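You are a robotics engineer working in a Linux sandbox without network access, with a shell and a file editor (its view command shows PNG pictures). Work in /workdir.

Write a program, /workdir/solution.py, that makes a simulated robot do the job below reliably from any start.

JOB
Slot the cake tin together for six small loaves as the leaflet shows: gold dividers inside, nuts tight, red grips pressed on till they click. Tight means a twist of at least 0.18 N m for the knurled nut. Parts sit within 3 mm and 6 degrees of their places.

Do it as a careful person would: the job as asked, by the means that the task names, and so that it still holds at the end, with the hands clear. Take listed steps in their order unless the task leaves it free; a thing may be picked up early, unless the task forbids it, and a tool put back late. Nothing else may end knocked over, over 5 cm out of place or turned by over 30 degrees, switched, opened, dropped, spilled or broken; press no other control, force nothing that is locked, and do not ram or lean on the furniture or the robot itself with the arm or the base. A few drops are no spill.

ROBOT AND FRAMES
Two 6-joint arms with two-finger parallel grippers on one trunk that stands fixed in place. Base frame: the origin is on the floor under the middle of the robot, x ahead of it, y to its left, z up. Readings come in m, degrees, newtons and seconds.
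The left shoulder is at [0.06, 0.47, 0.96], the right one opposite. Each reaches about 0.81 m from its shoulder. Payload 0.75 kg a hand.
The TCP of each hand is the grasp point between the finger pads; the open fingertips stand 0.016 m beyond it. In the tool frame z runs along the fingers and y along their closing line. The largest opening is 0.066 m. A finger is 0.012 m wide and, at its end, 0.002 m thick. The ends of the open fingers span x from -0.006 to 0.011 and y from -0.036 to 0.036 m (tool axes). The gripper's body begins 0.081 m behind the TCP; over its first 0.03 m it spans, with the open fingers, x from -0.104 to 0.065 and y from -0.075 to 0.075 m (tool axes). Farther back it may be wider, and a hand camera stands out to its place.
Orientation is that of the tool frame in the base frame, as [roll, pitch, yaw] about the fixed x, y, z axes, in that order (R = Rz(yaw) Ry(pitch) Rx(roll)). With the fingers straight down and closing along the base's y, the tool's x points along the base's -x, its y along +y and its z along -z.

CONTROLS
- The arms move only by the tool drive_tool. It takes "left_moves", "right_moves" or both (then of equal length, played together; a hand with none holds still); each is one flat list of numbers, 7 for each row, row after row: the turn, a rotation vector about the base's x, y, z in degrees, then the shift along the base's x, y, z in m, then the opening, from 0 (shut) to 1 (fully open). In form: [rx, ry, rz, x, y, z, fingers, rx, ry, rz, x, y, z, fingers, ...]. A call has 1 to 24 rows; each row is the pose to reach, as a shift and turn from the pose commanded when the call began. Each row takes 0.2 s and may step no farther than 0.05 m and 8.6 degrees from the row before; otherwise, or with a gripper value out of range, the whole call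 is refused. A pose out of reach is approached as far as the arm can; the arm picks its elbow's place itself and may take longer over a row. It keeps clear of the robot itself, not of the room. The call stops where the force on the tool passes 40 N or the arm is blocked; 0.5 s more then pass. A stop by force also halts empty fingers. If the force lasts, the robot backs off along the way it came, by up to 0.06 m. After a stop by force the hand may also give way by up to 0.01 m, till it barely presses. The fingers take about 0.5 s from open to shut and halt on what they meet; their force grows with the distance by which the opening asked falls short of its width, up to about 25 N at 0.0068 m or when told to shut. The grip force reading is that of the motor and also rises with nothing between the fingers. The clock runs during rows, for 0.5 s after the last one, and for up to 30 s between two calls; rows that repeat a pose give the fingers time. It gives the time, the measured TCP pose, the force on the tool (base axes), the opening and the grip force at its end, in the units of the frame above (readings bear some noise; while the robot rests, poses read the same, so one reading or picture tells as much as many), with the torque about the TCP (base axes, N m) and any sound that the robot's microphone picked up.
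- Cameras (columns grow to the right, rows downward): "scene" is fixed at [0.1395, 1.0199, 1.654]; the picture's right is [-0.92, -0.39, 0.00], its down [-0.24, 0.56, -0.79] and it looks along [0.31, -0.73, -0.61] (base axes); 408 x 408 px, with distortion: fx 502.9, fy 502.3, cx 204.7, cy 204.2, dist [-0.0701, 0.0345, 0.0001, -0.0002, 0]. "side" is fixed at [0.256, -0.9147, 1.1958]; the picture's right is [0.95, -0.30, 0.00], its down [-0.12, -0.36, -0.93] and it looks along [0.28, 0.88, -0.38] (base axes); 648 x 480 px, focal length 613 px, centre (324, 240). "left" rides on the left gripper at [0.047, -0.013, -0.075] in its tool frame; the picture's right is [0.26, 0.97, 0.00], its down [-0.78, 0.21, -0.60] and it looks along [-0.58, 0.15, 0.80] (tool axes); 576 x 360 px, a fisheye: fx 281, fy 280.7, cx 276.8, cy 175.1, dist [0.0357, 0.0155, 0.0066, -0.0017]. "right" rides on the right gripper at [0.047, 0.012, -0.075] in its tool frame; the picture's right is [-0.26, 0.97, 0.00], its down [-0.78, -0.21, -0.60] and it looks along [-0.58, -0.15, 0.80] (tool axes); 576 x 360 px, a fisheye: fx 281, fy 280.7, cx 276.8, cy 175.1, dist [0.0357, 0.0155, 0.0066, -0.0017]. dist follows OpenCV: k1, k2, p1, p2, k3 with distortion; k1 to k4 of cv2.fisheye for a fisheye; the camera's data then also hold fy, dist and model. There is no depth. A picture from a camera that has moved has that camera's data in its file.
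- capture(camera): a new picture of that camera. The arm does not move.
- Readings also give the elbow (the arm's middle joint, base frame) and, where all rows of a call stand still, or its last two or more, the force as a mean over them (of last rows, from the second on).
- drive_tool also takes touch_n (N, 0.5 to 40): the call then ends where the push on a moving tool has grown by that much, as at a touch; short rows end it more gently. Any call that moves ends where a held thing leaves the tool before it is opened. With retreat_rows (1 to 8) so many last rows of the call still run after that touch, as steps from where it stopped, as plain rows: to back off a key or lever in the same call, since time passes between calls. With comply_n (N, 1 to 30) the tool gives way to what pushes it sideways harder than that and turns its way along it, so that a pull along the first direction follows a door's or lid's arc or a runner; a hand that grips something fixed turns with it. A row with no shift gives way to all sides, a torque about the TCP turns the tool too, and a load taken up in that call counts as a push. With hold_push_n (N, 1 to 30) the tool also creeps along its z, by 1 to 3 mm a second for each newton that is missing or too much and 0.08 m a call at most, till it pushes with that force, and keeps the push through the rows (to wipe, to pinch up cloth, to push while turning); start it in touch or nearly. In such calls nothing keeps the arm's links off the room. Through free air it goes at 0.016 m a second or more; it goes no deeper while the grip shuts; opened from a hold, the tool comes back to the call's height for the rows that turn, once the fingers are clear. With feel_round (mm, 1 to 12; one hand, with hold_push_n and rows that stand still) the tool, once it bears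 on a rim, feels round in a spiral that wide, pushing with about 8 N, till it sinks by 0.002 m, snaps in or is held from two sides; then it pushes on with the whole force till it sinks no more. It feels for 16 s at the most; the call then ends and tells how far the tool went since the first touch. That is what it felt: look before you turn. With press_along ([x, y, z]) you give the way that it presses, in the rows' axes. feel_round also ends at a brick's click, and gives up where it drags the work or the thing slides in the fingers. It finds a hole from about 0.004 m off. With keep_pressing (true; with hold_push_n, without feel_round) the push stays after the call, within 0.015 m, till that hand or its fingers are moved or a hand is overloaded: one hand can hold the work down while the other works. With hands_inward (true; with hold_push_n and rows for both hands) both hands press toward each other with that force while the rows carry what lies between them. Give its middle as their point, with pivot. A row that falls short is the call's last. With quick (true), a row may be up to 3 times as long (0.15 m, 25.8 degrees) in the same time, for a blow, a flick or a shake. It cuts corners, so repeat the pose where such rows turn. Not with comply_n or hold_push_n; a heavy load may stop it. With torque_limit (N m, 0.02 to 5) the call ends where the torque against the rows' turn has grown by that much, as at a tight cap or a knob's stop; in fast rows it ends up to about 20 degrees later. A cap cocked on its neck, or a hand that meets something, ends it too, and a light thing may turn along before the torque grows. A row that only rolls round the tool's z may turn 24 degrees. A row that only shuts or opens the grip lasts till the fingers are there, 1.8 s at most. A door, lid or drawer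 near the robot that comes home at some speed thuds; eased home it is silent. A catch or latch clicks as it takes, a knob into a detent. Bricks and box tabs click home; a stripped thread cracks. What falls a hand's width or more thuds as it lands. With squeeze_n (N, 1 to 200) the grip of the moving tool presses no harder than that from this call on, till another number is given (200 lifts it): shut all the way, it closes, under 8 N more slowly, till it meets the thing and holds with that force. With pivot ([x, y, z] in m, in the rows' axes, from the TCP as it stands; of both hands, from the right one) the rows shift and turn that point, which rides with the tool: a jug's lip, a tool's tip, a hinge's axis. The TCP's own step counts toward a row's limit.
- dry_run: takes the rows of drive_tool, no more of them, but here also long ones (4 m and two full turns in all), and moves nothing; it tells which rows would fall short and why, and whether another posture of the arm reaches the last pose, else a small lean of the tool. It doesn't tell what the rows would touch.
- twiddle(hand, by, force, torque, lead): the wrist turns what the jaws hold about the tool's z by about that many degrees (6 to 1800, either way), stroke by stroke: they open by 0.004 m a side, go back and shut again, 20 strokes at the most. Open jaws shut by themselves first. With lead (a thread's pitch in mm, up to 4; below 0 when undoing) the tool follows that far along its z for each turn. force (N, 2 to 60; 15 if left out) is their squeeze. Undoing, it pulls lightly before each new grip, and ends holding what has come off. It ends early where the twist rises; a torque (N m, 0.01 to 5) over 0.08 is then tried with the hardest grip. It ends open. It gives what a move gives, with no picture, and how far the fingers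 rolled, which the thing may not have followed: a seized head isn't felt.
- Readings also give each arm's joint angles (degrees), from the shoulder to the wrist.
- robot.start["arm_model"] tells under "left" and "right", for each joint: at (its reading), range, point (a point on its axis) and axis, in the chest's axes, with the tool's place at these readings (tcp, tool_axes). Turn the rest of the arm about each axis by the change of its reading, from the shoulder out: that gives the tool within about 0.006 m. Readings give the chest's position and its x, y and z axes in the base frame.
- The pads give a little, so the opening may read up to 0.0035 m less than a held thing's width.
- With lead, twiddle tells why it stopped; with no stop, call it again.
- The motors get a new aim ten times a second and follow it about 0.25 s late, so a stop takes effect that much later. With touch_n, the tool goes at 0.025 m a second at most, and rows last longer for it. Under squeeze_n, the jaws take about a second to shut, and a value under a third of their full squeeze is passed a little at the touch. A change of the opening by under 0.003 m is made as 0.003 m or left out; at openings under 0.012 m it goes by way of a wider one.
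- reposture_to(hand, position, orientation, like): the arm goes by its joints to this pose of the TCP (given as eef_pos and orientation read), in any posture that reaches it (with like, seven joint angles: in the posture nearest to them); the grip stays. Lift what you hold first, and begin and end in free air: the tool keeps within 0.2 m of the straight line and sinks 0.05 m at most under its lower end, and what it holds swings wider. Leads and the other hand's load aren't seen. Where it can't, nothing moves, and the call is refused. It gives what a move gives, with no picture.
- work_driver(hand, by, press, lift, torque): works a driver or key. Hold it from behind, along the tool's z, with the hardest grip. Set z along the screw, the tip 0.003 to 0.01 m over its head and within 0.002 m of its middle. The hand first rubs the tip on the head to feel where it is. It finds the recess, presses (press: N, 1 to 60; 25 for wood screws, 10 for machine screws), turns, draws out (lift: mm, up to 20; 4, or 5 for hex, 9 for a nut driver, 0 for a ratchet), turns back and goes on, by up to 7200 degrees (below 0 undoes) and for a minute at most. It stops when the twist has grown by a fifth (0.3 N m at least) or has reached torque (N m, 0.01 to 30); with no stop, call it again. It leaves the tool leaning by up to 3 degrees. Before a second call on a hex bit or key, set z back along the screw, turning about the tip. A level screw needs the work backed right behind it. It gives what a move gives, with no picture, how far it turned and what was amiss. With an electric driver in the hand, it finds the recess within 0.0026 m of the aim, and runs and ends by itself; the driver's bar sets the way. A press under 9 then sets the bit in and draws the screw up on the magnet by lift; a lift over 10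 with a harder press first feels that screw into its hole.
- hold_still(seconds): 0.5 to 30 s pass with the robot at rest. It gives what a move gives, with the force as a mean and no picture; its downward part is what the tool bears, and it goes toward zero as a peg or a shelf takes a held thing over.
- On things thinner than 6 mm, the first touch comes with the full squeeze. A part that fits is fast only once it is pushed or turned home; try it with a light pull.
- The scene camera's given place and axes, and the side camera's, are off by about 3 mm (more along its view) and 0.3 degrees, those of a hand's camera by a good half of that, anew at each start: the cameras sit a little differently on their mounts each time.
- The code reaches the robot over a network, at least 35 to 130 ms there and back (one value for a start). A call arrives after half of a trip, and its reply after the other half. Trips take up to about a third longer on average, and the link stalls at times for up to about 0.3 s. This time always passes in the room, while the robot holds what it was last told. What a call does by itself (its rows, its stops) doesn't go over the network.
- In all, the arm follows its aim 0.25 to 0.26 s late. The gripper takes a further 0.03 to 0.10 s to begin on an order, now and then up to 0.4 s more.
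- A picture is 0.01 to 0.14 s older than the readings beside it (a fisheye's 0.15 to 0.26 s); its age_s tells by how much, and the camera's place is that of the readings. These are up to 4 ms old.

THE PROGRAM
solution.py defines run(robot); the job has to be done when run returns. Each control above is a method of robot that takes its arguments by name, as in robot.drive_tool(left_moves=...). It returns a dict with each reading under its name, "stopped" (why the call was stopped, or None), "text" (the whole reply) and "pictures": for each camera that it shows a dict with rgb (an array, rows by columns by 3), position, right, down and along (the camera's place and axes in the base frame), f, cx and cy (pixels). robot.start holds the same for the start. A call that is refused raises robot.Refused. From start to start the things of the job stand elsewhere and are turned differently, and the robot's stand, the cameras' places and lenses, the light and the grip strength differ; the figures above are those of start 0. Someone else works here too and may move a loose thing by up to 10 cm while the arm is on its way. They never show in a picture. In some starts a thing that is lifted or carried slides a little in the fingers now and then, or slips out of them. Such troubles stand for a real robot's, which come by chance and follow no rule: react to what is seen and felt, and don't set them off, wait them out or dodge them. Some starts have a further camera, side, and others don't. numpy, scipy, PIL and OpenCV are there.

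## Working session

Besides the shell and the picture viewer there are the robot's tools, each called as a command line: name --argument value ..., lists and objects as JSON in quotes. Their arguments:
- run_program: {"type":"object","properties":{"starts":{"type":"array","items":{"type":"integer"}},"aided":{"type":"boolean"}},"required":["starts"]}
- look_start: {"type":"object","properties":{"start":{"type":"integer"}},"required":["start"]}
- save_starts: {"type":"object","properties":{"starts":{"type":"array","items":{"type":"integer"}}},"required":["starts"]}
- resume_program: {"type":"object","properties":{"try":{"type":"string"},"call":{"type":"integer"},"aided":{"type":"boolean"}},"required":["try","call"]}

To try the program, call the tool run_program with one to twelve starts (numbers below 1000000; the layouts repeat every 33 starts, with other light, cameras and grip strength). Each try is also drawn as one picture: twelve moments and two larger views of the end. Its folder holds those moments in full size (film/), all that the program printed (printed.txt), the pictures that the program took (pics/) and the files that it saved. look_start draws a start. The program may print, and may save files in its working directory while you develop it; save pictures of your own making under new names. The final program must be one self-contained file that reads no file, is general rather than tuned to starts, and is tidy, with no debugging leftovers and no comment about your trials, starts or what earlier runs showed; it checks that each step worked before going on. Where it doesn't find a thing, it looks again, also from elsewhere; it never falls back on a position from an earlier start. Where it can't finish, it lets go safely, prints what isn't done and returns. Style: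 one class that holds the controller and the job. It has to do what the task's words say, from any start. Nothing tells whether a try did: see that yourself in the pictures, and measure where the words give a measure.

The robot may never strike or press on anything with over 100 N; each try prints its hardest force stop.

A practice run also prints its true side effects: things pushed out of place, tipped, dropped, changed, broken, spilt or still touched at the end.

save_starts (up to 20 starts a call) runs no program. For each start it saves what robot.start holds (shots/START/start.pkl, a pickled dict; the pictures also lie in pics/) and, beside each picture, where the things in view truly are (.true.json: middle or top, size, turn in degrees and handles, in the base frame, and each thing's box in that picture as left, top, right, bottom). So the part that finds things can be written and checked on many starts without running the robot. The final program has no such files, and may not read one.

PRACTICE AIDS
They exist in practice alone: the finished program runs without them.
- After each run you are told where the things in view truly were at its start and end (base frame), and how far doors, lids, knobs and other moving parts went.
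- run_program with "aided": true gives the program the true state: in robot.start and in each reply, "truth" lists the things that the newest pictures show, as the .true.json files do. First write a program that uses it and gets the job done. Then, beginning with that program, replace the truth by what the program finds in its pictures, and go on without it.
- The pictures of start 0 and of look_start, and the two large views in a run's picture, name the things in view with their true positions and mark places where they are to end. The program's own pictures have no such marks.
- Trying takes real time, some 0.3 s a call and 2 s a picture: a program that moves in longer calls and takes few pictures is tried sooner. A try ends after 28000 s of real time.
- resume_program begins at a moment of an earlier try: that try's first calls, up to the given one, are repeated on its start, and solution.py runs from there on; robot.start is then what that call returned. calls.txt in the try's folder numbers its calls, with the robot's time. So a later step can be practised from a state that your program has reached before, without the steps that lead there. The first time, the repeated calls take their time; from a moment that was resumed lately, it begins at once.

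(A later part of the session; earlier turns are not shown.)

```bash
cd /workdir && cat p4_e_walls.py p4_f_nuts.py
```

```text
    # ---- walls

    def wall_hold(self, arm, wall, frames, surroundings=()):
        """The best hold, in its own frame, of a wall that is to be at these poses, with these points around it."""
        crossing = wall.shape is CROSS_WALL
        choices = []
        for offset, lean, heading in product((-60, -45, -30, -18, 18, 30, 45) if crossing else (-60, -45, -15, 0, 15, 45),
                                             range(0, 41, 8), (0, np.pi)):
            hold = flat(0, 0, 0, heading) @ pinch((offset * MM, 0, WALL_HIGH - 8 * MM), hand_axes(0, lean * DEG), 9 * MM)
            tools = [frame @ hold for frame in frames]
            strain = max(effort(arm, tool) for tool in tools + [shifted(tools[-1], 0.075 * Z), shifted(tools[0], 0.02 * Z)])
            swing = max(abs(wrap(yaw_of(frame) + heading - bearing(arm, frame[:3, 3]))) for frame in frames)
            cost = strain ** 2 + 10 * max(0, strain - 1) + (offset / 50) ** 2 + lean / 80 + swing / 5
            choices.append(Record(tool=hold, strain=strain, cost=cost, tools=tools))
        for choice in sorted(choices, key=lambda choice: choice.cost):
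            if all(min(room(tool, WALL_OPENING, points, TABLE)) > 6 * MM for tool, points in zip(choice.tools, surroundings)):
                return choice
        raise RuntimeError("no room to hold a wall")

    def pinch_wall(self, arm, wall, goal, around_goal):
        """Shuts a hand on a wall's top edge, in a way that also suits the pose to which the wall is to go."""
        for _ in range(4):
            seen = erect(wall)
            hold = self.wall_hold(arm, wall, [seen, goal], [self.obstacles(wall), around_goal]).tool
            arm.opening = WALL_OPENING
            self.fly([(arm, shifted(seen @ hold, 0.05 * Z))])
            if self.confirm(wall.parent, arm) and apart(world(wall), seen)[0] < 0.015:
                if self.close_on([(arm, erect(wall) @ hold)], 2 * MM):
                    return
                self.let_go(WALL_OPENING, arm, height=0.06)
                self.loosen(wall.parent, planar(3, 1))
        raise RuntimeError("can't get hold of a wall")

    def slide_stand(self, arm, stand, wall, shift):
        """Slides a stand over the table by one of its walls."""
        self.pinch_wall(arm, wall, shifted(world(wall), shift), self.backdrop)
        self.drag(arm, stand, shift, WALL_OPENING)

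    def drag(self, arm, stand, shift, opening):
        """Shifts a stand on which a hand has shut, and lets go of it."""
        before, way, lead = arm.hand.local, unit(shift), length(shift) + 3 * MM
        for _ in range(4):
            self.drive({arm.side: self.route(arm, [shifted(before, lead * way)], 8 * MM)}, True)
            moved = (arm.hand.local - before)[:3, 3] * (1, 1, 0) - 2 * MM * way
            if (shift - moved) @ way < 3 * MM:
                break
            lead += 0.7 * (shift - moved) @ way
        self.relax(arm)
        stand.local = shifted(stand.local, moved)
        self.loosen(stand, planar(4, 2))
        self.let_go(opening, arm, height=0.06)
        self.confirm(stand, arm)

    def return_stand(self, arm, stand):
        """Slides an empty stand back by one of its clips, if it has come far from where it stood."""
        arm.opening = OPEN
        self.fly([(arm, self.viewpoint(arm, stand.local[:3, 3], 0.3))], CARRY_HEIGHT)
        self.loosen(stand, planar(3, 1))
        self.confirm(stand, arm)
        for _ in range(4):
            seen = stand.local
            back = (stand.home - seen)[:3, 3]
            if length(back) < STAND_LEEWAY:
                return
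            shift, headings = back - 0.02 * unit(back), yaw_of(seen) + np.array([0.5, -0.5]) * np.pi
            holds = [hold for clip in stand.shape.boxes[1:] for hold in self.holds_at(
                arm, apply(seen, clip.mean(0) + 3 * MM * Z), 5 * MM, CLIP_OPENING, headings, range(0, 41, 8), stand)]
            tool = min(holds, key=lambda hold: hold.cost + effort(arm, shifted(hold.tool, shift)) ** 2).tool
            arm.opening = CLIP_OPENING
            self.fly([(arm, shifted(tool, 0.06 * Z))])
            self.confirm(stand, arm)
            if self.close_on([(arm, stand.local @ inverse(seen) @ tool)], CLIP_LONG):
                self.drag(arm, stand, shift, CLIP_OPENING)
            else:
                self.let_go(CLIP_OPENING, arm, height=0.06)
        raise RuntimeError(f"can't slide the {stand.name} back")

    def stand_slide(self, tin):
        """How far the small stand has to come nearer for the left hand to take its farthest wall."""
        wall = self.small.walls[-1]
        seat = facing(tin @ wall_seat(self.far_first(LONG_ROWS, False, tin)[0], False), yaw_of(world(wall)))
        for distance in (0, *np.arange(0.02, 0.11, 0.01)):
            shift = -distance * self.small.local[:3, 1]
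            if self.wall_hold(self.left, wall, [shifted(world(wall), shift), seat]).strain < 0.97:
                break
        return shift

    @staticmethod
    def far_first(rows, crossing, tin):
        return sorted(rows, key=lambda row: -(tin @ wall_seat(row, crossing))[0, 3])

    def lift_wall(self, arm, wall):
        self.pinch_wall(arm, wall, self.plate.local @ wall.seat, self.obstacles(wall))
        frame = inverse(arm.hand.local) @ erect(wall)
        # The pads have squared the wall up between them.
        grasped = apply(inverse(frame), PAD) * (1, 0, 1)
        square = turn(np.cross(frame[:3, 1], np.sign(frame[1, 1]) * Y)) @ frame[:3, :3]
        self.hold(arm, wall, pose(PAD - square @ grasped, square))
        self.loosen(wall, spread(0, 0), anew=True)
        self.rise(0.03, arm, step=8 * MM)
        self.rise(0.06, arm, step=0.02)

    def find_in_hand(self, arm, view):
        """Finds a nut or a grip between the fingers, in the hand's own picture."""
        doubt = np.sqrt(np.diag(self.doubt)[arm.pad.rows])
        for slip in (2.5, 5):
            self.loosen(arm.pad, spread((slip, 0.25, slip), (0.3, slip, 0.3)), anew=True)
            result = self.weigh([view], [arm.held], 2000)
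            if result.count.sum() > 8 and result.total > 0.4:
                arm.pad.local = arm.pad.local @ nudge((result.gain @ result.state)[arm.pad.rows])
                break
        self.loosen(arm.pad, doubt, anew=True)

    def find_wall(self, wall, view, swings=(0,)):
        """Searches for a wall in its own plane. Once it has slid or swung far, a plain fit takes a slot for its end."""
        start, doubt, choices = wall.local, self.doubt.copy(), []
        self.loosen(wall, spread((5, 0, 3), (0, 3, 0)))
        for along, swing in product(range(-36, 37, 12), swings):
            wall.local = pose(0, turn(swing * DEG * Y)) @ start @ pose(along * MM * X)
            result = self.weigh([view], [wall], 600)
            share = result.total * result.count.sum() / (result.count.sum() + 20)
            choices.append((share, wall.local @ nudge((result.gain @ result.state)[wall.rows])))
        share, wall.local = max(choices, key=lambda choice: choice[0])
        if share < 0.5 or np.all(np.array(apart(wall.local, start)) < (9 * MM, 4 * DEG)):
            self.doubt, wall.local = doubt, start

    def loose_walls(self):
        """The long walls that stand between their pegs with no cross wall to hold them upright."""
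        locked = any(wall.parent is self.plate for wall in self.large.walls)
        return [wall for wall in self.small.walls if wall.parent is self.plate and not locked]

    def see_leans(self, views):
        """Finds how the loose walls lean, as they may tip against their pegs at any time."""
        for wall in self.loose_walls():
            doubt = np.sqrt(np.diag(self.doubt)[wall.rows])
            doubt[3] = 4 * DEG
            wall.local = wall.local @ pose(0, turn(-lean_of(wall) / 2 * X))
            self.loosen(wall, doubt, anew=True)
            result = self.weigh(views, [wall], 2000)
            if result.count.sum() > 8 and result.total > 0.45:
                wall.local = wall.local @ pose(0, turn((result.gain @ result.state)[wall.rows[3]] * X))
                doubt[3] = DEG
            self.loosen(wall, doubt, anew=True)

    def see_held(self, arm, *watchers):
        """Looks how a held part sits in the fingers, allowing for more slip till it is found."""
        part = arm.held
        for attempt in range(3):
            if attempt:
                self.go([(arm, within_reach(arm, shifted(arm.hand.local, 8 * MM * Z) @ flat(0, 0, 0, 3 * DEG)))])
            views = self.views(arm, *watchers)
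            if part.name != "wall":
                self.find_in_hand(arm, views[0])
            self.see_leans(views)
            for slip in (1, 3, 9) if part.name == "wall" else (1, 2):
                self.loosen(self.plate, planar(0.7, 0.2) * (slip if attempt else slip == 1))
                self.loosen(arm.pad, slip * spread((0.7, 0, 0.7), (0, 0.7, 0)))
                result = self.weigh(views, without(self.bodies, part) + [part], 1500 * slip)
                count, share = self.evidence(result, arm.pad)
                if count > 8 and share > (0.5 if watchers else 0.35) and self.evidence(result, self.plate)[1] > 0.4:
                    self.believe(result)
                    return
        raise RuntimeError(f"can't see the {part.name} in the hand")

    def tool_for(self, arm, seat):
        """The tool pose that brings the held part to a place on the plate."""
        return self.plate.local @ seat @ inverse(world(arm.held)) @ arm.hand.local

    def watch(self, watcher, target, tool, heading=None):
        """Takes a hand to where it sees the target and leaves room for the other hand at and above a tool pose."""
        watcher.opening = OPEN
        poses = [shifted(tool, rise * Z) for rise in (0, 0.06, 0.12)]
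        self.fly([(watcher, self.viewpoint(watcher, target, 0.27, heading, 45, poses))], CARRY_HEIGHT)

    def watch_wall(self, watcher, wall, tool):
        goal = self.plate.local @ wall.seat
        heading = yaw_of(facing(goal @ flat(0, 0, 0, np.pi / 2), bearing(watcher, goal[:3, 3])))
        self.watch(watcher, goal[:3, 3] + 0.06 * Z, tool, heading)

    def bring_wall(self, arm, wall):
        """Carries the held wall over its seat. If it has swung far in the fingers, setting it down beside there levels it."""
        inward = np.copysign(0.02, inverse(wall.seat)[1, 3])
        tool, beside = (self.tool_for(arm, seat) for seat in (wall.seat, wall.seat @ pose((-0.015, inward, 0))))
        self.watch_wall(self.other(arm), wall, tool)
        for _ in range(3):
            self.fly([(arm, shifted(tool, 0.098 * Z))], CARRY_HEIGHT)
            self.hold(arm, wall, arm.pad.local @ wall.local)
            self.find_wall(wall, self.views(self.other(arm))[0], range(-24, 25, 8))
            if effort(arm, self.tool_for(arm, wall.seat)) < 1.3:
                return
            self.go([(arm, within_reach(arm, shifted(beside, 0.098 * Z)))])
            self.lower(arm, within_reach(arm, beside))
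        raise RuntimeError("a wall hangs askew in the fingers")

    def mesh(self, arm, tool):
        """Works a cross wall to and fro on its way down, so that the walls under it find its slots however they lean."""
        leans = [SLOT_DEEP * wall.local[1, 2] for wall in self.loose_walls()] or [0]
        along, leads = self.plate.local[:3, 1], np.zeros(2)
        for stroke in range(14):
            down = shifted(arm.hand.local, -min(1 + stroke, 3.5) * MM * Z)
            above = down[2, 3] - tool[2, 3]
            if above < PEG_HIGH + 4 * MM:
                break
            side = np.clip((max(leans) + min(leans)) / 2 + (-1) ** stroke * stroke * MM / 2, -4 * MM, 4 * MM)
            lead = np.clip(leads[stroke % 2], -5 * MM, 5 * MM)
            self.drive({arm.side: self.route(arm, [down, shifted(tool, above * Z + (side + lead) * along)], 2.5 * MM)}, True)
            leads[stroke % 2] += 0.7 * (side - (arm.hand.local - tool)[:3, 3] @ along)

    def lower_wall(self, arm, wall):
        """Lowers the held wall into its seat, setting it straight before each narrow place. Returns the height left."""
        crossing = wall.shape is CROSS_WALL
        gates, blocks = [0.084, 0.074, 0.039] if crossing else [0.084, 0.02], 0
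        while blocks < len(FEELING):
            self.see_held(arm, self.other(arm))
            tool, bias = self.tool_for(arm, wall.seat @ pose(FEELING[blocks])), arm.bias
            self.go([(arm, within_reach(arm, shifted(tool, gates.pop(0) * Z)))], 0.9 * MM, 0.012, rounds=4)
            if gates and gates[0] > 0.07:
                continue
            if crossing and not gates:
                arm.bias = bias
                if blocks or self.loose_walls():
                    self.mesh(arm, tool)
            end = gates[0] + 4 * MM if gates else 0
            left = self.lower(arm, shifted(tool, end * Z))
            if left < 4 * MM and not gates:
                return left
            if left >= 4 * MM:
                gates.insert(0, left + end + 6 * MM)
                blocks += 1
        # So far down the wall stands by itself, and can be taken anew.
        if left + end < (SLOT_DEEP - 5 * MM if crossing else PEG_HIGH / 2):
            return left + end
        raise RuntimeError("a wall doesn't go down into its place")

    def seat_error(self, wall):
        """Looks at a wall in the tin. Returns how far its foot is off its place; slots leave a cross wall only its height."""
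        self.look(*self.arms)
        feet = np.array([(-PEG_AT, 0, PEG_HIGH / 2), (PEG_AT, 0, PEG_HIGH / 2)])
        misses = apply(wall.local, feet) - apply(wall.seat, feet)
        misses[:, 2] = np.maximum(misses[:, 2], 0)
        return length(misses * ((0, 0, 0.8) if wall.shape is CROSS_WALL else (1, 0.8, 1))).max()

    def place_wall(self, arm, wall, row):
        crossing = wall.shape is CROSS_WALL
        wall.seat = inverse(self.plate.local) @ facing(self.plate.local @ wall_seat(row, crossing), yaw_of(world(wall)))
        for attempt in range(4):
            if wall.parent is self.plate and self.seat_error(wall) < (2.5 + attempt / 4) * MM:
                wall.done = True
                return
            if arm.held is None:
                self.lift_wall(arm, wall)
            self.bring_wall(arm, wall)
            left = self.lower_wall(arm, wall)
            for standing in self.loose_walls() if crossing else []:
                standing.local = inverse(self.plate.local) @ erect(standing)
            hang(wall, self.plate)
            wall.local = wall.seat @ pose((inverse(wall.seat) @ wall.local)[:3, 3] * X)
            high = 1.5 + max(0, left) / MM / 2
            self.loosen(wall, spread((1.5, 0.6, high), (1, 0.7, 0.3)) if crossing else spread((2, 2, high), (1, 0.7, 0.8)), True)
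            if crossing:
                self.loosen_walls(MM)
                for long_wall in self.small.walls:
                    self.loosen(long_wall, spread((0.5, 0.2, 0), (0.7, 0, 0)))
            self.relax(arm)
            self.let_go(0.016, arm, height=0.06)
        raise RuntimeError("a wall doesn't stay in its place")

    def place_walls(self, arm, stand, golden, rows):
        """Moves the silver or the gold walls of a stand into the tin, the far ones first."""
        walls = [wall for wall in stand.walls[::-1] if wall.gold == golden]
        for wall, row in zip(walls, self.far_first(rows, stand is self.large, self.plate.local)):
            if not wall.done:
                self.place_wall(arm, wall, row)

    def walls_shift(self):
        """How far the slotted walls are believed to stand from the plate's middle, along the pegs' rows."""
        return np.mean([apply(wall.local, WALL_HIGH / 2 * Z)[0] - wall.seat[0, 3] for wall in self.large.walls])

    def walls_offset(self):
        """Looks how far the slotted walls have slid."""
        self.loosen_walls(1.5 * MM)
        self.look(*self.arms)
        return self.walls_shift()

    def centre_walls(self):
        """Slides the slotted walls to the plate's middle, as the pegs don't hold them there."""
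        arm = self.right
        dividers = sorted((wall for wall in self.large.walls if wall.gold), key=lambda wall: world(wall)[0, 3])
        wall = self.present(dividers, lambda frame, wall: self.wall_hold(arm, wall, [frame @ wall.local] * 2).strain - 0.2)
        tool = world(wall) @ self.wall_hold(arm, wall, [world(wall)] * 2).tool
        self.watch_wall(self.left, wall, tool)
        self.fly([(arm, shifted(tool, 0.06 * Z))])
        for attempt in range(4):
            if abs(self.walls_offset()) < (0.9 + attempt / 4) * MM:
                return
            self.pinch_wall(arm, wall, world(wall), self.backdrop)
            before, first = arm.hand.local, self.walls_offset()
            offset, lead = first, 0
            for _ in range(6):
                if offset * np.sign(first) < 0.4 * MM:
                    break
                lead -= offset + 0.3 * MM * np.sign(first)
                self.drive({arm.side: self.route(arm, [shifted(before, lead * self.plate.local[:3, 0])])}, True)
                offset = self.walls_offset()
            self.relax(arm)
            self.let_go(0.016, arm, height=0.06)
        raise RuntimeError("the walls don't stay in the plate's middle")

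    # ---- nuts

    def stud_tool(self, frame, corner, above=0.0):
        """The upright tool pose that holds a nut so far above the beginning of a stud's thread."""
        place = apply(frame @ corner.seat, (THREAD + above + NUT_HOLD) * Z)
        return pose(place, hand_axes(bearing(self.left, place)))

    def steadyings(self, frame, corner):
        """The ways in which the right hand can hold the tin by a corner while the left one turns a nut."""
        tool, tracks = self.stud_tool(frame, corner), self.corner_tracks(self.right, [frame, frame])
        tools = np.array([tool @ flat(0, 0, 0, angle * DEG) for angle in range(0, 360, 30)])
        for track in tracks:
            gap = min(hands_gap(shifted(track.tools[0], rise * Z), tools).min() for rise in (0, 0.06))
            track.strain = max(effort(self.right, track.tools[0]), 1.4 - gap / 0.03)
            track.cost += 0.01 / max(gap, MM) - 4 * apart(track.tools[0], tool)[0] + 100 * max(0, track.strain - 1)
        return tracks

    def stud_strain(self, frame, corner):
        """How awkward it is to work at a stud; beyond the table's edge, a push on it would tip the tin."""
        tool = self.stud_tool(frame, corner, 0.015)
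        strain = max(effort(self.left, tool), 1 + (self.front - 0.06 - tool[0, 3]) / 0.04)
        if strain > 1:
            return strain
        return max(strain, min([1.5] + [track.strain for track in self.steadyings(frame, corner)]))

    def choose_nut_hold(self, nut):
        holds = [hold for hold in self.part_holds(nut, (0,)) if nut.flat and hold.raised < MM]
        for hold in holds:
            hold.tool = pose(world(nut)[:3, 3] + (NUT_HOLD - 2 * MM) * Z - MM * hold.tool[:3, 0], hold.tool)
        return min(holds, key=lambda hold: hold.cost, default=None)

    def steady(self, corner):
        """Has the right hand hold the tin still for the work at a stud."""
        for _ in range(3):
            track = min(self.steadyings(self.plate.local, corner), key=lambda track: track.cost, default=None)
            if track is None or track.strain > 1.1:
                break
            if self.pinch_corners([(self.right, track)]):
                return
        raise RuntimeError("can't hold the tin still")

    def upright(self, place, angle, ahead=0.0):
        """The left arm's joint readings with the tool upright, its last joint at an angle and a place so far along its x."""
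        arm = self.left
        for shift in (ahead, 0):
            joints = np.r_[joints_for(arm, pose(place, hand_axes(bearing(arm, place))))[:5], angle]
            place = place - shift * true_pose(arm, joints, arm.errors)[:3, 0]
        return joints

    def roll(self, joints, fast, **options):
        """Turns the left hand's last joint, which shakes the other joints' play out. Fast rows may do nothing but roll."""
        arm = self.left
        last = self.aim_for(arm, joints, 0)
        count = int(abs(last - arm.aim)[5] / ((23 if fast else 7) * DEG)) + 2
        aims = np.linspace(np.r_[last[:5], arm.aim[5]], last, count) if fast else np.linspace(arm.aim, last, count)[1:]
        reply = self.send({arm.side: [*aims, last]}, True, **options)
        arm.slack[:5] = 0
        return reply

    def set_nut(self, corner):
        """Sets the held nut on a stud, trying ever farther around where that is seen. True once the thread holds it."""
        arm, nut = self.left, self.left.held
        for attempt in range(-1, 9):
            self.see_held(arm)
            if apply(inverse(arm.hand.local), world(nut)[:3, 3])[2] < NUT_HOLD - 9 * MM:
                break
            stud, bias = apply(self.plate.local @ corner.seat, (THREAD - NUT_HALF) * Z), arm.bias
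            aside = turn((bearing(arm, stud) + np.pi + 2.4 * (attempt - 1)) * Z) @ X * 0.7 * MM * max(attempt, 0) ** 0.5
            tool = shifted(arm.hand.local, stud + aside - apply(world(nut), -NUT_HALF * Z))
            tool = pose(tool[:3, 3], turn(np.cross(tool[:3, 2], -Z)) @ tool[:3, :3])
            self.go([(arm, shifted(tool, (14 if attempt < 0 else 8) * MM * Z))], 0.7 * MM, 0.012)
            if attempt >= 0:
                started = self.lower(arm, shifted(tool, -3 * MM * Z), 5 * MM) < 6.5 * MM and self.start_nut(corner)
                arm.bias = bias
                if started:
                    return True
                self.take_nut_off()
        return False

    def start_nut(self, corner):
        """Gives the nut that sits on its stud a first stroke. True if it stays there under a light pull."""
        arm = self.left
        self.fingers(0, arm, squeeze=LIGHT_SQUEEZE)
        self.roll(self.upright(arm.hand.local[:3, 3], STROKE), True, torque_limit=0.17)
        arm.ahead, before = 0, arm.hand.local
        self.drive({arm.side: self.route(arm, [shifted(before, 5 * MM * Z)])}, True)
        risen, (aside, above) = arm.hand.local[2, 3] - before[2, 3], self.gap_to_stud(corner)
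        self.drive({arm.side: self.route(arm, [before])}, True)
        return aside < 5 * MM and (risen < 1.5 * MM or above < 4.5 * MM)

    def gap_to_stud(self, corner):
        """How far the held nut is seen from the beginning of a stud's thread: across the line of sight, and in height."""
        arm = self.left
        view = self.views(arm)[0]
        self.find_in_hand(arm, view)
        doubt, thread, place = self.doubt.copy(), apply(corner.seat, THREAD * Z), world(arm.held)[:3, 3]
        # A pull on a nut that holds may lift the tin's corner.
        self.loosen(self.plate, spread(2, 0.5))
        result = self.weigh([view], [body for body in self.bodies if hangs_on(body, self.plate)])
        plate, self.doubt = self.plate.local @ nudge((result.gain @ result.state)[self.plate.rows]), doubt
        sight = unit(place - world(view.node)[:3, 3])
        return length(np.cross(apply(plate, thread) - place, sight)), (place - apply(self.plate.local, thread))[2]

    def take_nut_off(self):
        """Turns the held nut back beyond where it was set on, so that the thread can't hold it, and lifts it."""
        arm = self.left
        self.roll(self.upright(arm.hand.local[:3, 3], -STROKE), True)
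        self.rise(9 * MM, arm)
        self.fingers(0, arm)
        self.roll(self.upright(arm.hand.local[:3, 3], FIRST_ROLL), True)
        self.learn_lag(arm)

    def regrip(self, nut, squeeze, ahead, above, angle=-STROKE):
        """Lets go of a nut on its stud, turns the hand back, and takes the nut so far along and below the TCP."""
        arm = self.left

        def goal():
            return true_pose(arm, self.upright(world(nut)[:3, 3] + above * Z, angle, ahead), arm.errors)

        if arm.opening == 0:
            place = apply(arm.hand.local, arm.ahead * X)
            self.loosen(self.plate, planar(0.5, 0.2) * length((place - world(nut)[:3, 3])[:2]) / MM)
            self.fingers(NUT_OPENING, arm)
            back = self.upright(np.r_[place[:2], max(goal()[2, 3], SWING_HEIGHT)], angle, ahead)
            if self.roll(back, True)["stopped"]:
                self.roll(back, True)
            self.learn_lag(arm)
        for _ in range(3):
            self.loosen(self.plate, planar(1, 0.4))
            self.loosen(nut, spread((0, 0, 0.5), 0))
            self.confirm(self.plate, arm)
            if effort(arm, goal()) > 1.25 or self.right.gap < STUD_RADIUS:
                raise RuntimeError("the tin hasn't stayed still")
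            miss = np.abs(goal() - arm.hand.local)[:3, 3]
            if np.any(miss > MM * np.array([7, 7, 13])):
                arm.opening = NUT_OPENING
                self.rise(max(0, 0.03 + (goal() - arm.hand.local)[2, 3]), arm)
                self.fly([(arm, shifted(goal(), 0.03 * Z))])
                self.confirm(self.plate, arm)
                self.close_on([(arm, goal())], 2 * NUT_RADIUS, squeeze)
            else:
                # The lead that short moves need against friction would be too much for the next stroke.
                bias = arm.bias
                if np.any(miss > MM * np.array([1.5, 1.5, 2])):
                    self.go([(arm, goal())], 1.2 * MM, rounds=3)
                self.fingers(0, arm, squeeze=squeeze)
                arm.bias = bias
            if abs(arm.gap - 0.025) < 4 * MM:
                arm.ahead, arm.axis = ahead, apply(arm.hand.local, ahead * X)
                return
            self.let_go(NUT_OPENING, arm)
            self.loosen(self.plate, planar(4, 2))
        self.fallen.append(nut)
        raise RuntimeError("can't get hold of a nut on its stud")

    def screw(self, nut, angle, fast=False, **options):
        """Turns the nut in the left hand about its stud, till the last joint is at an angle."""
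        arm, before = self.left, self.left.joints[5]
        reply = self.roll(self.upright(arm.axis, angle, arm.ahead * (not fast)), fast, **options)
        height = nut.local[2, 3] - (arm.joints[5] - before) / (2 * np.pi) * PITCH
        nut.local = pose((*nut.local[:2, 3], max(NUT_SEAT, height)))
        return reply

    def tighten(self, nut, first):
        """One slow stroke with the hardest grip, in small steps once the nut bites. Returns the twist that it has borne."""
        arm, last, most, free = self.left, 0, 0, False
        self.regrip(nut, 200, 2.2 * MM, NUT_HOLD, first)
        while most < TIGHT_TWIST and last > most - 0.08 and arm.aim[5] < STROKE - 3 * DEG:
            step = 84 if free else np.interp(last, (0.1, 0.2), (6.5, 2.5))
            reply = self.screw(nut, min(STROKE, (arm.aim - arm.bias)[5] + step * DEG), **{"torque_limit": 0.07} if free else {})
            twist = 0 if reply["stopped"] else max(0, reply["left_wrist_torque"][2] - WRIST_FRICTION)
            last, most, free = twist, max(most, min(last + 0.02, twist)), twist < 0.06 and not reply["stopped"]
            if arm.gap < 0.021 or length((apply(arm.hand.local, arm.ahead * X) - arm.axis)[:2]) > 5 * MM:
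                break
        return most

    def screw_down(self, nut):
        """Runs the nut down and tightens it. True once it sits on the walls and has borne the twist."""
        arm, twists = self.left, []
        for _ in range(20):
            if nut.local[2, 3] > NUT_SEAT + 2 * MM:
                self.regrip(nut, LIGHT_SQUEEZE, 0.7 * MM, NUT_HOLD + MM)
                arm.axis = world(nut)[:3, 3] + (NUT_HOLD + MM) * Z
                self.screw(nut, STROKE, True, torque_limit=0.17)
            else:
                # What the pads can pass on depends on how they meet the knurls, so each stroke begins at another angle.
                twists.append(self.tighten(nut, len(twists) % 3 * 14 * DEG - STROKE))
                if max(twists) > TIGHT_TWIST or sum(twist > 0.85 * TIGHT_TWIST for twist in twists) > 2:
                    return True
        return False

    def fit_nut_on(self, corner):
        arm = self.left
        if corner.part is None:
            self.fetch("nut", self.choose_nut_hold)
        self.steady(corner)
        tool = self.stud_tool(self.plate.local, corner)
        if corner.part is None:
            self.carry(arm, shifted(tool @ flat(0, 0, 0, FIRST_ROLL), 0.025 * Z))
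            if not self.set_nut(corner):
                raise RuntimeError("a nut doesn't go on to its stud")
            self.install(arm.held, corner)
            arm.held = None
        else:
            arm.opening = NUT_OPENING
            self.fly([(arm, shifted(tool, 0.05 * Z))])
        corner.done = self.screw_down(corner.part)
        self.leave_tin()
        if not corner.done:
            raise RuntimeError("a nut doesn't get tight")

    def slacken(self, corner):
        """Undoes a tight nut by one stroke."""
        self.steady(corner)
        self.left.opening, corner.done = NUT_OPENING, False
        self.regrip(corner.part, 200, 2.2 * MM, NUT_HOLD, STROKE)
        self.screw(corner.part, STROKE - 145 * DEG)
        self.leave_tin()

    def leave_tin(self):
        self.take_weight(self.arms)
        self.snug_up(self.right)
        self.let_go(NUT_OPENING, *self.arms, height=0.06)
        self.loosen(self.plate, planar(2, 1))
        self.confirm(self.plate, *self.arms)
```

```bash
cd /workdir && cat p4_d_tin.py p4_g_grips.py p4_h_job.py p5_run.py
```

```text
    # ---- turning the tin

    def corner_tracks(self, arm, frames):
        """The ways in which a hand can follow a stud or a nut through these poses of the plate, and how far."""
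        others, tracks = self.obstacles(*(body for body in self.bodies if hangs_on(body, self.plate))), []
        walled = any(wall.parent is self.plate for wall in self.small.walls)
        turns = np.array([wrap(yaw_of(frame) - yaw_of(frames[0])) for frame in frames])
        # On a nut the hand turns with the tin, which trails, but keeps clockwise of it: that can only tighten the nut.
        turns -= np.clip(0.7 * turns, 0, 11 * DEG)
        for corner in self.corners:
            points = [apply(frame @ corner.seat, MM * Z) for frame in frames]
            headings = bearing(arm, points[0]) + turns if corner.part else [bearing(arm, point) for point in points]
            shallow = walled and corner.part is None
            for lean, swing in product(range(0, 31 if shallow else 51, 10), range(-100, 61, 20) if corner.part else (-25, 0, 25)):
                tools = [pinch(point, hand_axes(heading + swing * DEG, lean * DEG), (5.5 if walled else 12) * MM)
                         for point, heading in zip(points, headings)]
                strains = []
                for tool in tools:
                    if effort(arm, tool) > 1 or min(room(tool, 0.04, others, TABLE + WALL_HIGH * walled)) < 5 * MM:
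                        break
                    strains.append(effort(arm, tool))
                if len(strains) > 1:
                    cost = max(strains) ** 2 + lean / (25 if shallow else 50) + abs(swing) / 100 + bool(corner.part)
                    width = 2 * (NUT_RADIUS if corner.part else STUD_RADIUS)
                    tracks.append(Record(tools=np.array(tools), count=len(strains), cost=cost, width=width,
                                         opening=width + 0.018, squeeze=13 if corner.part else 200))
        return tracks

    def plan_turn(self, frames):
        """A track for each hand, such that the two take the tin as far as they can through these poses."""
        plans = []
        for left, right in product(*(self.corner_tracks(arm, frames) for arm in self.arms)):
            clear = (hands_gap(left.tools, right.tools) > 0.015) & (left.tools[:, 1, 3] > right.tools[:, 1, 3] - 0.03)
            count = min(left.count, right.count, [*clear, False].index(False))
            if count > 1:
                plans.append((count, -left.cost - right.cost, (left, right)))
        if not plans:
            raise RuntimeError("can't get both hands on the tin")
        count, _, pair = max(plans, key=lambda plan: plan[:2])
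        for track in pair:
            track.tools = track.tools[:count]
        return pair

    def kept_clear(self, frames):
        """Poses of the tin, shifted to the right as far as it takes to clear the small stand and the loose parts."""
        bodies = [self.small, *(part for part in self.loose if part.parent is None and part.local[1, 3] > frames[0][1, 3])]
        points = np.vstack([apply(world(body), body.shape.points) for body in bodies])
        shifts = -np.outer(np.arange(0, 0.06, 2 * MM), Y)
        for frame in frames:
            local = apply(inverse(frame), points - shifts[:, None])
            clear = np.abs(local[..., :2]).max(2).min(1) > PLATE_HALF + 5 * MM
            yield shifted(frame, shifts[clear.argmax()])

    def turn_tin(self, goal, done=lambda: False):
        """Slides the tin towards a pose with both hands, each pinching a stud or a nut."""
        for attempt in range(8):
            start = self.plate.local
            distance, angle = apart(start, goal)
            if distance < (8 + 2 * attempt) * MM and angle < (5 + attempt) * DEG or done():
                return
            trail = 5 * DEG * np.sign(wrap(yaw_of(goal) - yaw_of(start))) * any(corner.part for corner in self.corners)
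            shares = np.linspace(0, 1, int(max(distance / 0.012, angle / (6 * DEG))) + 3)
            frames = [pose(between(start, goal, min(1, 2 * share))[:3, 3], between(start, goal, share))
                      @ flat(0, 0, 0, share * trail) for share in shares]
            holds = list(zip(self.arms, self.plan_turn([start, *self.kept_clear(frames[1:])])))
            if not self.pinch_corners(holds):
                continue
            before, since = self.hand_line(), self.plate.local @ inverse(start)
            # Both paths have the same steps, or the hands would pull against each other.
            reply = self.drive({arm.side: [joints_for(arm, since @ between(*ends, share))
                                           for ends in zip(track.tools, track.tools[1:]) for share in (0.5, 1)]
                                for arm, track in holds}, True)
            self.relax(*self.arms)
            self.plate.local = self.hand_line() @ inverse(before) @ self.plate.local
            for arm in self.arms:
                self.snug_up(arm)
            self.let_go([track.opening for _, track in holds], *self.arms, height=0.06)
            self.loosen(self.plate, planar(9, 4) if reply["stopped"] else planar(3, 1.5))
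            for stand in (self.small, self.large):
                self.loosen(stand, planar(1.5, 0.5))
            self.confirm(self.plate, *self.arms)
        raise RuntimeError("the tin doesn't follow the hands")

    def pinch_corners(self, holds):
        """Shuts hands on studs or nuts, given as (arm, track). False if the tin has moved or they miss."""
        start, arms = self.plate.local, [arm for arm, _ in holds]
        for arm, track in holds:
            arm.opening = track.opening
        self.fly([(arm, shifted(track.tools[0], 0.055 * Z)) for arm, track in holds])
        if not self.confirm(self.plate, *arms) or apart(self.plate.local, start)[0] > 8 * MM:
            return False
        goals = [(arm, self.plate.local @ inverse(start) @ track.tools[0]) for arm, track in holds]
        if self.close_on(goals, [track.width for _, track in holds], [track.squeeze for _, track in holds]):
            return True
        self.let_go([track.opening for _, track in holds], *arms, height=0.06)
        self.loosen(self.plate, planar(3, 1.5))
        self.confirm(self.plate, *arms)
        return False

    def snug_up(self, arm):
        """A nut may ease while it serves as a handle. Twists it clockwise till the pads slip, if the other hand holds the tin."""
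        other, axis = self.other(arm), pose(apply(arm.hand.local, PAD))
        goals = [axis @ flat(0, 0, 0, -angle * DEG) @ inverse(axis) @ arm.hand.local for angle in (5, 10, 15)]
        goals = [goal for goal in goals if effort(arm, goal) < 1.2 and hands_gap(goal, other.hand.local) > 0]
        if goals and arm.gap > NUT_RADIUS and other.gap > STUD_RADIUS:
            self.fingers(0, arm, squeeze=SNUG_SQUEEZE)
            self.drive({arm.side: self.route(arm, goals, 0.015)}, True)
            self.relax(arm)

    def hand_line(self):
        """The level frame between the two hands' pads."""
        a, b = (apply(arm.hand.local, PAD) for arm in self.arms)
        return flat(*(a + b)[:2] / 2, 0, np.arctan2(*(a - b)[1::-1]))

    def tin_places(self):
        """Places beside the small stand at which the tin can turn, from the nearest to the farthest."""
        side = apply(self.small.local, (self.small.shape.boxes[0, 1, 0], 0, 0))[1]
        return [(max(self.front + back, 0.385), side - SWEEP, TABLE) for back in (0.01, 0.035, 0.06)]

    def present(self, tasks, strain):
        """Turns the tin, where needed, till a hand can do one of the tasks, and returns that one."""
        for attempt in range(4):
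            ready = [task for task in tasks if strain(self.plate.local, task) <= 1]
            if ready:
                return ready[0]
            choices, yaw = [], yaw_of(self.plate.local)
            for frame in self.kept_clear([flat(x, y + nearer, z, yaw + angle * DEG) for (x, y, z), nearer, angle in
                                          product(self.tin_places(), (0, 0.035), range(-170, 171, 10))]):
                angle = wrap(yaw_of(frame) - yaw) / DEG
                strains = np.array([strain(frame, task) for task in tasks])
                gain = np.interp(strains, (0.5, 0.85, 1, 3), (1, 0.8, 0.1, 0)).sum()
                choices.append((gain - abs(angle + 10) / 250 - 2 * apart(frame, self.plate.local)[0], frame))
            goal = max(choices, key=lambda choice: choice[0])[1]
            self.clear_way(goal)
            self.turn_tin(goal, lambda: min(strain(self.plate.local, task) for task in tasks) < 0.75)
        raise RuntimeError("can't turn the tin to where the hand reaches")

    def work_pose(self):
        """A pose for the tin in which each arm works along one set of walls."""
        choices = []
        for place, yaw in product(self.tin_places(), range(-60, -34, 5)):
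            frame = flat(*place, yaw * DEG)
            cost = sum(self.wall_hold(arm, wall, [frame @ seat]).cost for arm, wall, seat in (
                (self.left, self.small.walls[0], wall_seat(LONG_ROWS[0], False)),
                (self.left, self.small.walls[0], wall_seat(LONG_ROWS[-1], False)),
                (self.right, self.large.walls[0], wall_seat(CROSS_ROWS[0], True)),
                (self.right, self.large.walls[0], wall_seat(CROSS_ROWS[-1], True))))
            choices.append((cost + abs(yaw + 45) / 100 + 6 * max(0, self.front + 0.04 - place[0]), frame))
        return facing(min(choices, key=lambda choice: choice[0])[1], yaw_of(self.plate.local))

    def clear_way(self, goal, slide=0 * X):
        """Moves the loose parts away from where the tin is going to turn, and from where the small stand is to slide."""
        centres = np.linspace(self.plate.local[:2, 3], goal[:2, 3], 5)

        def in_the_way(part):
            points = apply(world(part), part.shape.points[::4])
            ahead = min(self.board_edge(point - share * slide)[0] for point in points for share in (0, 0.5, 1))
            return (part.parent is None or not part.flat) and (
                length(centres - points[:, None, :2]).min() < SWEEP + 0.01 or (slide.any() and ahead < 8 * MM))

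        for attempt in range(12):
            blocking = [part for part in self.loose if in_the_way(part)]
            if blocking:
                self.move_part(blocking[attempt % len(blocking)])

    def make_room(self, work):
        """Finds the nuts and the grips, and clears the table for the tin."""
        self.search_loose()
        self.clear_way(work, self.stand_slide(work))
        self.park(self.left)
        short = SWEEP + 3 * MM - off_board(self.large.local, self.large.shape, work[:3, 3])[0]
        short = min(short, 0.037 - apart(self.large.local, self.large.home)[0])
        if short > 4 * MM:
            self.slide_stand(self.right, self.large, self.large.walls[1], -short * self.large.local[:3, 1])

    # ---- grips

    def grip_tools(self, frame, side):
        """Tool poses, by their lean, that hold a grip in its place on a side wall."""
        seat = frame @ side.seat
        heading = yaw_of(facing(seat, bearing(self.left, seat[:3, 3])))
        return {lean: pinch(seat[:3, 3], hand_axes(heading, lean * DEG), 5 * MM) for lean in range(0, 33, 8)}

    def grip_efforts(self, frame, side):
        return {lean: effort(self.left, shifted(tool, 0.02 * Z)) + lean / 150
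                for lean, tool in self.grip_tools(frame, side).items()}

    def grip_strain(self, frame, side):
        """How awkward it is to press on a grip there; it takes the table under that place to bear the push."""
        overhang = self.front - 0.035 - (frame @ side.seat)[0, 3]
        return max(1 + overhang / 0.04, min(self.grip_efforts(frame, side).values()))

    def choose_grip_hold(self, grip, side):
        if not grip.flat or world(grip)[2, 2] < 0.9:
            return None
        efforts = self.grip_efforts(self.plate.local, side)
        leans = [lean for lean in efforts if efforts[lean] <= max(1, min(efforts.values()))]
        holds = [hold for hold in self.part_holds(grip, leans, by_ends=False) if hold.raised < MM]
        return min(holds, key=lambda hold: hold.cost + 2 * efforts[hold.lean] ** 2, default=None)

    def press(self, arm, clicks):
        """Pushes straight down, harder and harder, till one more click is heard, the hand slips or the push is very firm."""
        lowest = arm.hand.local[2, 3] - 7 * MM
        for force in range(4, 61, 4):
            lead = SOFTNESS * (-force * jacobian(arm, arm.joints)[2])
            aim = self.aim_for(arm, arm.joints, np.clip(lead / (0.2 * DEG), -1, 1)) + lead
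            reply = self.send({arm.side: [aim] * 2}, True)
            if (self.clicks > clicks or reply["stopped"] or reply[arm.side + "_ft_force"][2] > 34
                    or arm.hand.local[2, 3] < lowest):
                break
        self.relax(arm)
        return self.clicks > clicks

    def set_grip(self, side):
        """Brings the held grip's slot down over a side wall. False if it doesn't go on."""
        arm, grip = self.left, self.left.held
        heading = yaw_of(self.grip_tools(self.plate.local, side)[0] @ inverse(arm.hand.local) @ world(grip))
        side.seat = inverse(self.plate.local) @ facing(self.plate.local @ side.seat, heading)
        side.seat[0, 3] = self.walls_shift() / 2
        tool = self.tool_for(arm, side.seat)
        self.watch(self.right, (self.plate.local @ side.seat)[:3, 3], tool)
        self.carry(arm, shifted(tool, 0.04 * Z))
        for height in (0.026, *[0.018] * 5):
            self.see_held(arm, self.right)
            tool = self.tool_for(arm, side.seat)
            self.go([(arm, shifted(tool, height * Z))], 0.8 * MM, 0.012)
            if height < 0.02 and self.lower(arm, tool, 6 * MM) < 7 * MM:
                return True
        return False

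    def press_from_above(self, side):
        """Presses on a grip that sits on its wall with the shut fingertips. True if it clicks."""
        arm, efforts = self.left, self.grip_efforts(self.plate.local, side)
        axes = self.grip_tools(self.plate.local, side)[min(efforts, key=efforts.get)][:3, :3]
        arm.opening = 0
        for height in (0.05, 0.012):
            tool = pinch(apply(world(side.part), GRIP_HALF[2] * Z), axes, 0)
            self.fly([(arm, shifted(tool, height * Z))])
            self.confirm(self.plate, arm)
        clicks = self.clicks
        self.lower(arm, shifted(pinch(apply(world(side.part), GRIP_HALF[2] * Z), axes, 0), -3 * MM * Z), 6 * MM)
        clicked = self.press(arm, clicks)
        self.rise(0.05, arm)
        return clicked

    def fit_grip_on(self, side):
        arm = self.left
        if side.part is None:
            hold, clicks = self.fetch("grip", lambda grip: self.choose_grip_hold(grip, side)), self.clicks
            if not self.set_grip(side):
                raise RuntimeError("a grip doesn't go on to its wall")
            self.install(arm.held, side)
            arm.held = None
            side.done = self.press(arm, clicks)
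            self.let_go(hold.opening, arm, height=0.06)
            self.look(*self.arms)
        for _ in range(2):
            side.done = side.done or self.press_from_above(side)
        if not side.done:
            self.fallen.append(side.part)
            raise RuntimeError("a grip doesn't click")

    # ---- mishaps

    def shows(self, part):
        """Looks at a part from up to two sides. True if it is where it is believed to be."""
        place = apply(world(part), part.shape.points.mean(0))
        arm = min((arm for arm in self.arms if arm.held is None), key=lambda arm: length(place - arm.shoulder))
        arm.opening = OPEN
        for swing in (0.5, -0.5):
            tool = self.viewpoint(arm, place, 0.2, bearing(arm, place) + swing, 55, self.other(arm).hand.local)
            self.fly([(arm, tool)], CARRY_HEIGHT)
            result = self.look(arm)
            count, share = self.evidence(result, part)
            if count > 8 and share > 0.45:
                if part.name == "wall":
                    self.find_wall(part, result.views[0])
                return True
        return False

    def find_fallen(self, part):
        """Sees whether a part has dropped into a place of its own, and searches for a nut or a grip that hasn't."""
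        last = world(part)
        if part.name == "wall":
            rests = [(part.stand, part.home), (self.plate, part.seat), (self.plate, shifted(part.seat, SLOT_DEEP * Z))]
            for part.parent, part.local in sorted(rests, key=lambda rest: length((rest[0].local @ rest[1] - last)[:2, 3])):
                self.loosen(part, spread((8, 0.6, 2), (2, 1.5, 0.3)), anew=True)
                if self.shows(part):
                    return
            raise RuntimeError("a wall has fallen over")
        self.loose = without(self.loose, part)
        for place in self.corners + self.sides:
            if place.part is None and place.name == part.name and length((self.plate.local @ place.seat - last)[:2, 3]) < 0.03:
                self.install(part, place)
            if place.part is part and not self.shows(part):
                place.part, self.bodies, self.nodes = None, without(self.bodies, part), without(self.nodes, part)
        self.search_loose(np.r_[last[:2, 3], TABLE])

    def free_hands(self):
        """Takes the load off the hands, opens those that carry nothing, and lifts them clear."""
        for arm in filter(self.has_lost, self.arms):
            hang(arm.held, None)
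            self.fallen.append(arm.held)
            arm.held = None
        self.relax(*self.arms)
        for arm in self.arms:
            if arm.held is None:
                self.let_go(arm.opening or min(OPEN, arm.gap + 0.016), arm, height=np.clip(0.97 - arm.hand.local[2, 3], 0, 0.06))
            else:
                self.rise(max(0, CARRY_HEIGHT - arm.hand.local[2, 3]) if arm.held.name == "wall" else 0.025, arm, step=0.012)

    def put_back(self, arm):
        """Sets a held wall back into its stand, or a nut or a grip on to the board."""
        part = arm.held
        if part.name == "wall":
            tool = part.stand.local @ part.home @ inverse(world(part)) @ arm.hand.local
            self.fly([(arm, shifted(tool, 0.03 * Z))], CARRY_HEIGHT)
            self.go([(arm, shifted(tool, 0.025 * Z))], MM)
            self.lower(arm, tool)
            hang(part, part.stand)
            self.let_go(WALL_OPENING, arm, height=0.06)
        else:
            puts = self.puts(part, arm.gap + 0.016, range(0, 33, 8))
            held = inverse(arm.hand.local) @ world(part)
            put = min(puts, key=lambda put: put.cost + angle_between((put.tool @ held)[:3, 2], Z) / (10 * DEG))
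            self.set_down(arm, put.tool, put.opening)

    def recover(self):
        """Gets the hands free, and sees where things are now."""
        self.free_hands()
        if self.front is None:
            return
        for node in (self.plate, self.small, self.large):
            self.loosen(node, planar(3, 1))
        if self.left.held is not None and self.left.held.name != "wall":
            self.put_back(self.left)
        arm, place = self.left if self.left.held is None else self.right, self.plate.local[:3, 3]
        arm.opening = OPEN
        self.fly([(arm, self.viewpoint(arm, place, 0.3, avoid=self.other(arm).hand.local))], CARRY_HEIGHT)
        self.confirm(self.plate, arm)
        while self.fallen:
            self.find_fallen(self.fallen[0])
            self.fallen.pop(0)

    def persist(self, step):
        """Does a step, and takes it up again after a mishap. False if it can't be done."""
        for attempt in range(10):
            try:
                if attempt:
                    self.recover()
                step()
                return True
            except Exception as trouble:
                print("Trouble:", trouble)
        return False

    # ---- the steps of the leaflet

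    def prepare(self):
        work = self.work_pose()
        self.make_room(work)
        self.turn_tin(work)
        self.park(self.right)

    def side_walls(self):
        if self.small.walls[-1].parent is self.small and (slide := self.stand_slide(self.plate.local)).any():
            self.slide_stand(self.left, self.small, self.small.walls[0], slide)
        self.place_walls(self.left, self.small, False, LONG_ROWS[::2])

    def middle_divider(self):
        wall = next(wall for wall in self.small.walls if wall.gold)
        back = (self.small.home - self.small.local)[:3, 3]
        if wall.parent is self.small and length(back) > STAND_LEEWAY:
            self.slide_stand(self.left, self.small, wall, back - 0.034 * unit(back))
        self.place_walls(self.left, self.small, True, LONG_ROWS[1:2])
        self.park(self.left)

    def end_walls(self):
        self.place_walls(self.right, self.large, False, CROSS_ROWS[::3])

    def cross_dividers(self):
        self.place_walls(self.right, self.large, True, CROSS_ROWS[1:3])
        self.centre_walls()

    def next_place(self, places, strain):
        """Brings a stud or a side wall that isn't done within reach, first any that is half done, and returns it."""
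        return self.present(sorted((place for place in places if not place.done), key=lambda place: place.part is None), strain)

    def nuts(self):
        while len(tight := [corner for corner in self.corners if corner.done]) < 4:
            # The first nut fixes the walls, wherever they have slid to by then.
            if len(tight) == 1 and abs(self.walls_offset()) > self.leeway:
                self.leeway += 0.4 * MM
                self.slacken(tight[0])
                self.centre_walls()
            self.fit_nut_on(self.next_place(self.corners, self.stud_strain))

    def grips(self):
        while not all(side.done for side in self.sides):
            self.fit_grip_on(self.next_place(self.sides, self.grip_strain))

    def stands_back(self):
        for arm, stand in zip(self.arms, (self.small, self.large)):
            self.park(self.other(arm))
            self.return_stand(arm, stand)

    def withdraw(self):
        for arm in self.arms:
            if arm.held is not None:
                self.put_back(arm)
        self.park(*self.arms)

    def steps(self):
        return [self.survey, self.prepare, self.side_walls, self.middle_divider, self.end_walls, self.cross_dividers,
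                self.nuts, self.grips, self.stands_back]

    def do_job(self):
        self.take_weight(self.arms)
        steps = self.steps()
        while steps and self.persist(steps[0]):
            steps.pop(0)
        if steps:
            print("Not done:", ", ".join(step.__name__.replace("_", " ") for step in steps))
            self.fallen = []
            self.persist(self.free_hands)
        self.persist(self.withdraw)


def run(robot):
    TinFitter(robot).do_job()
```

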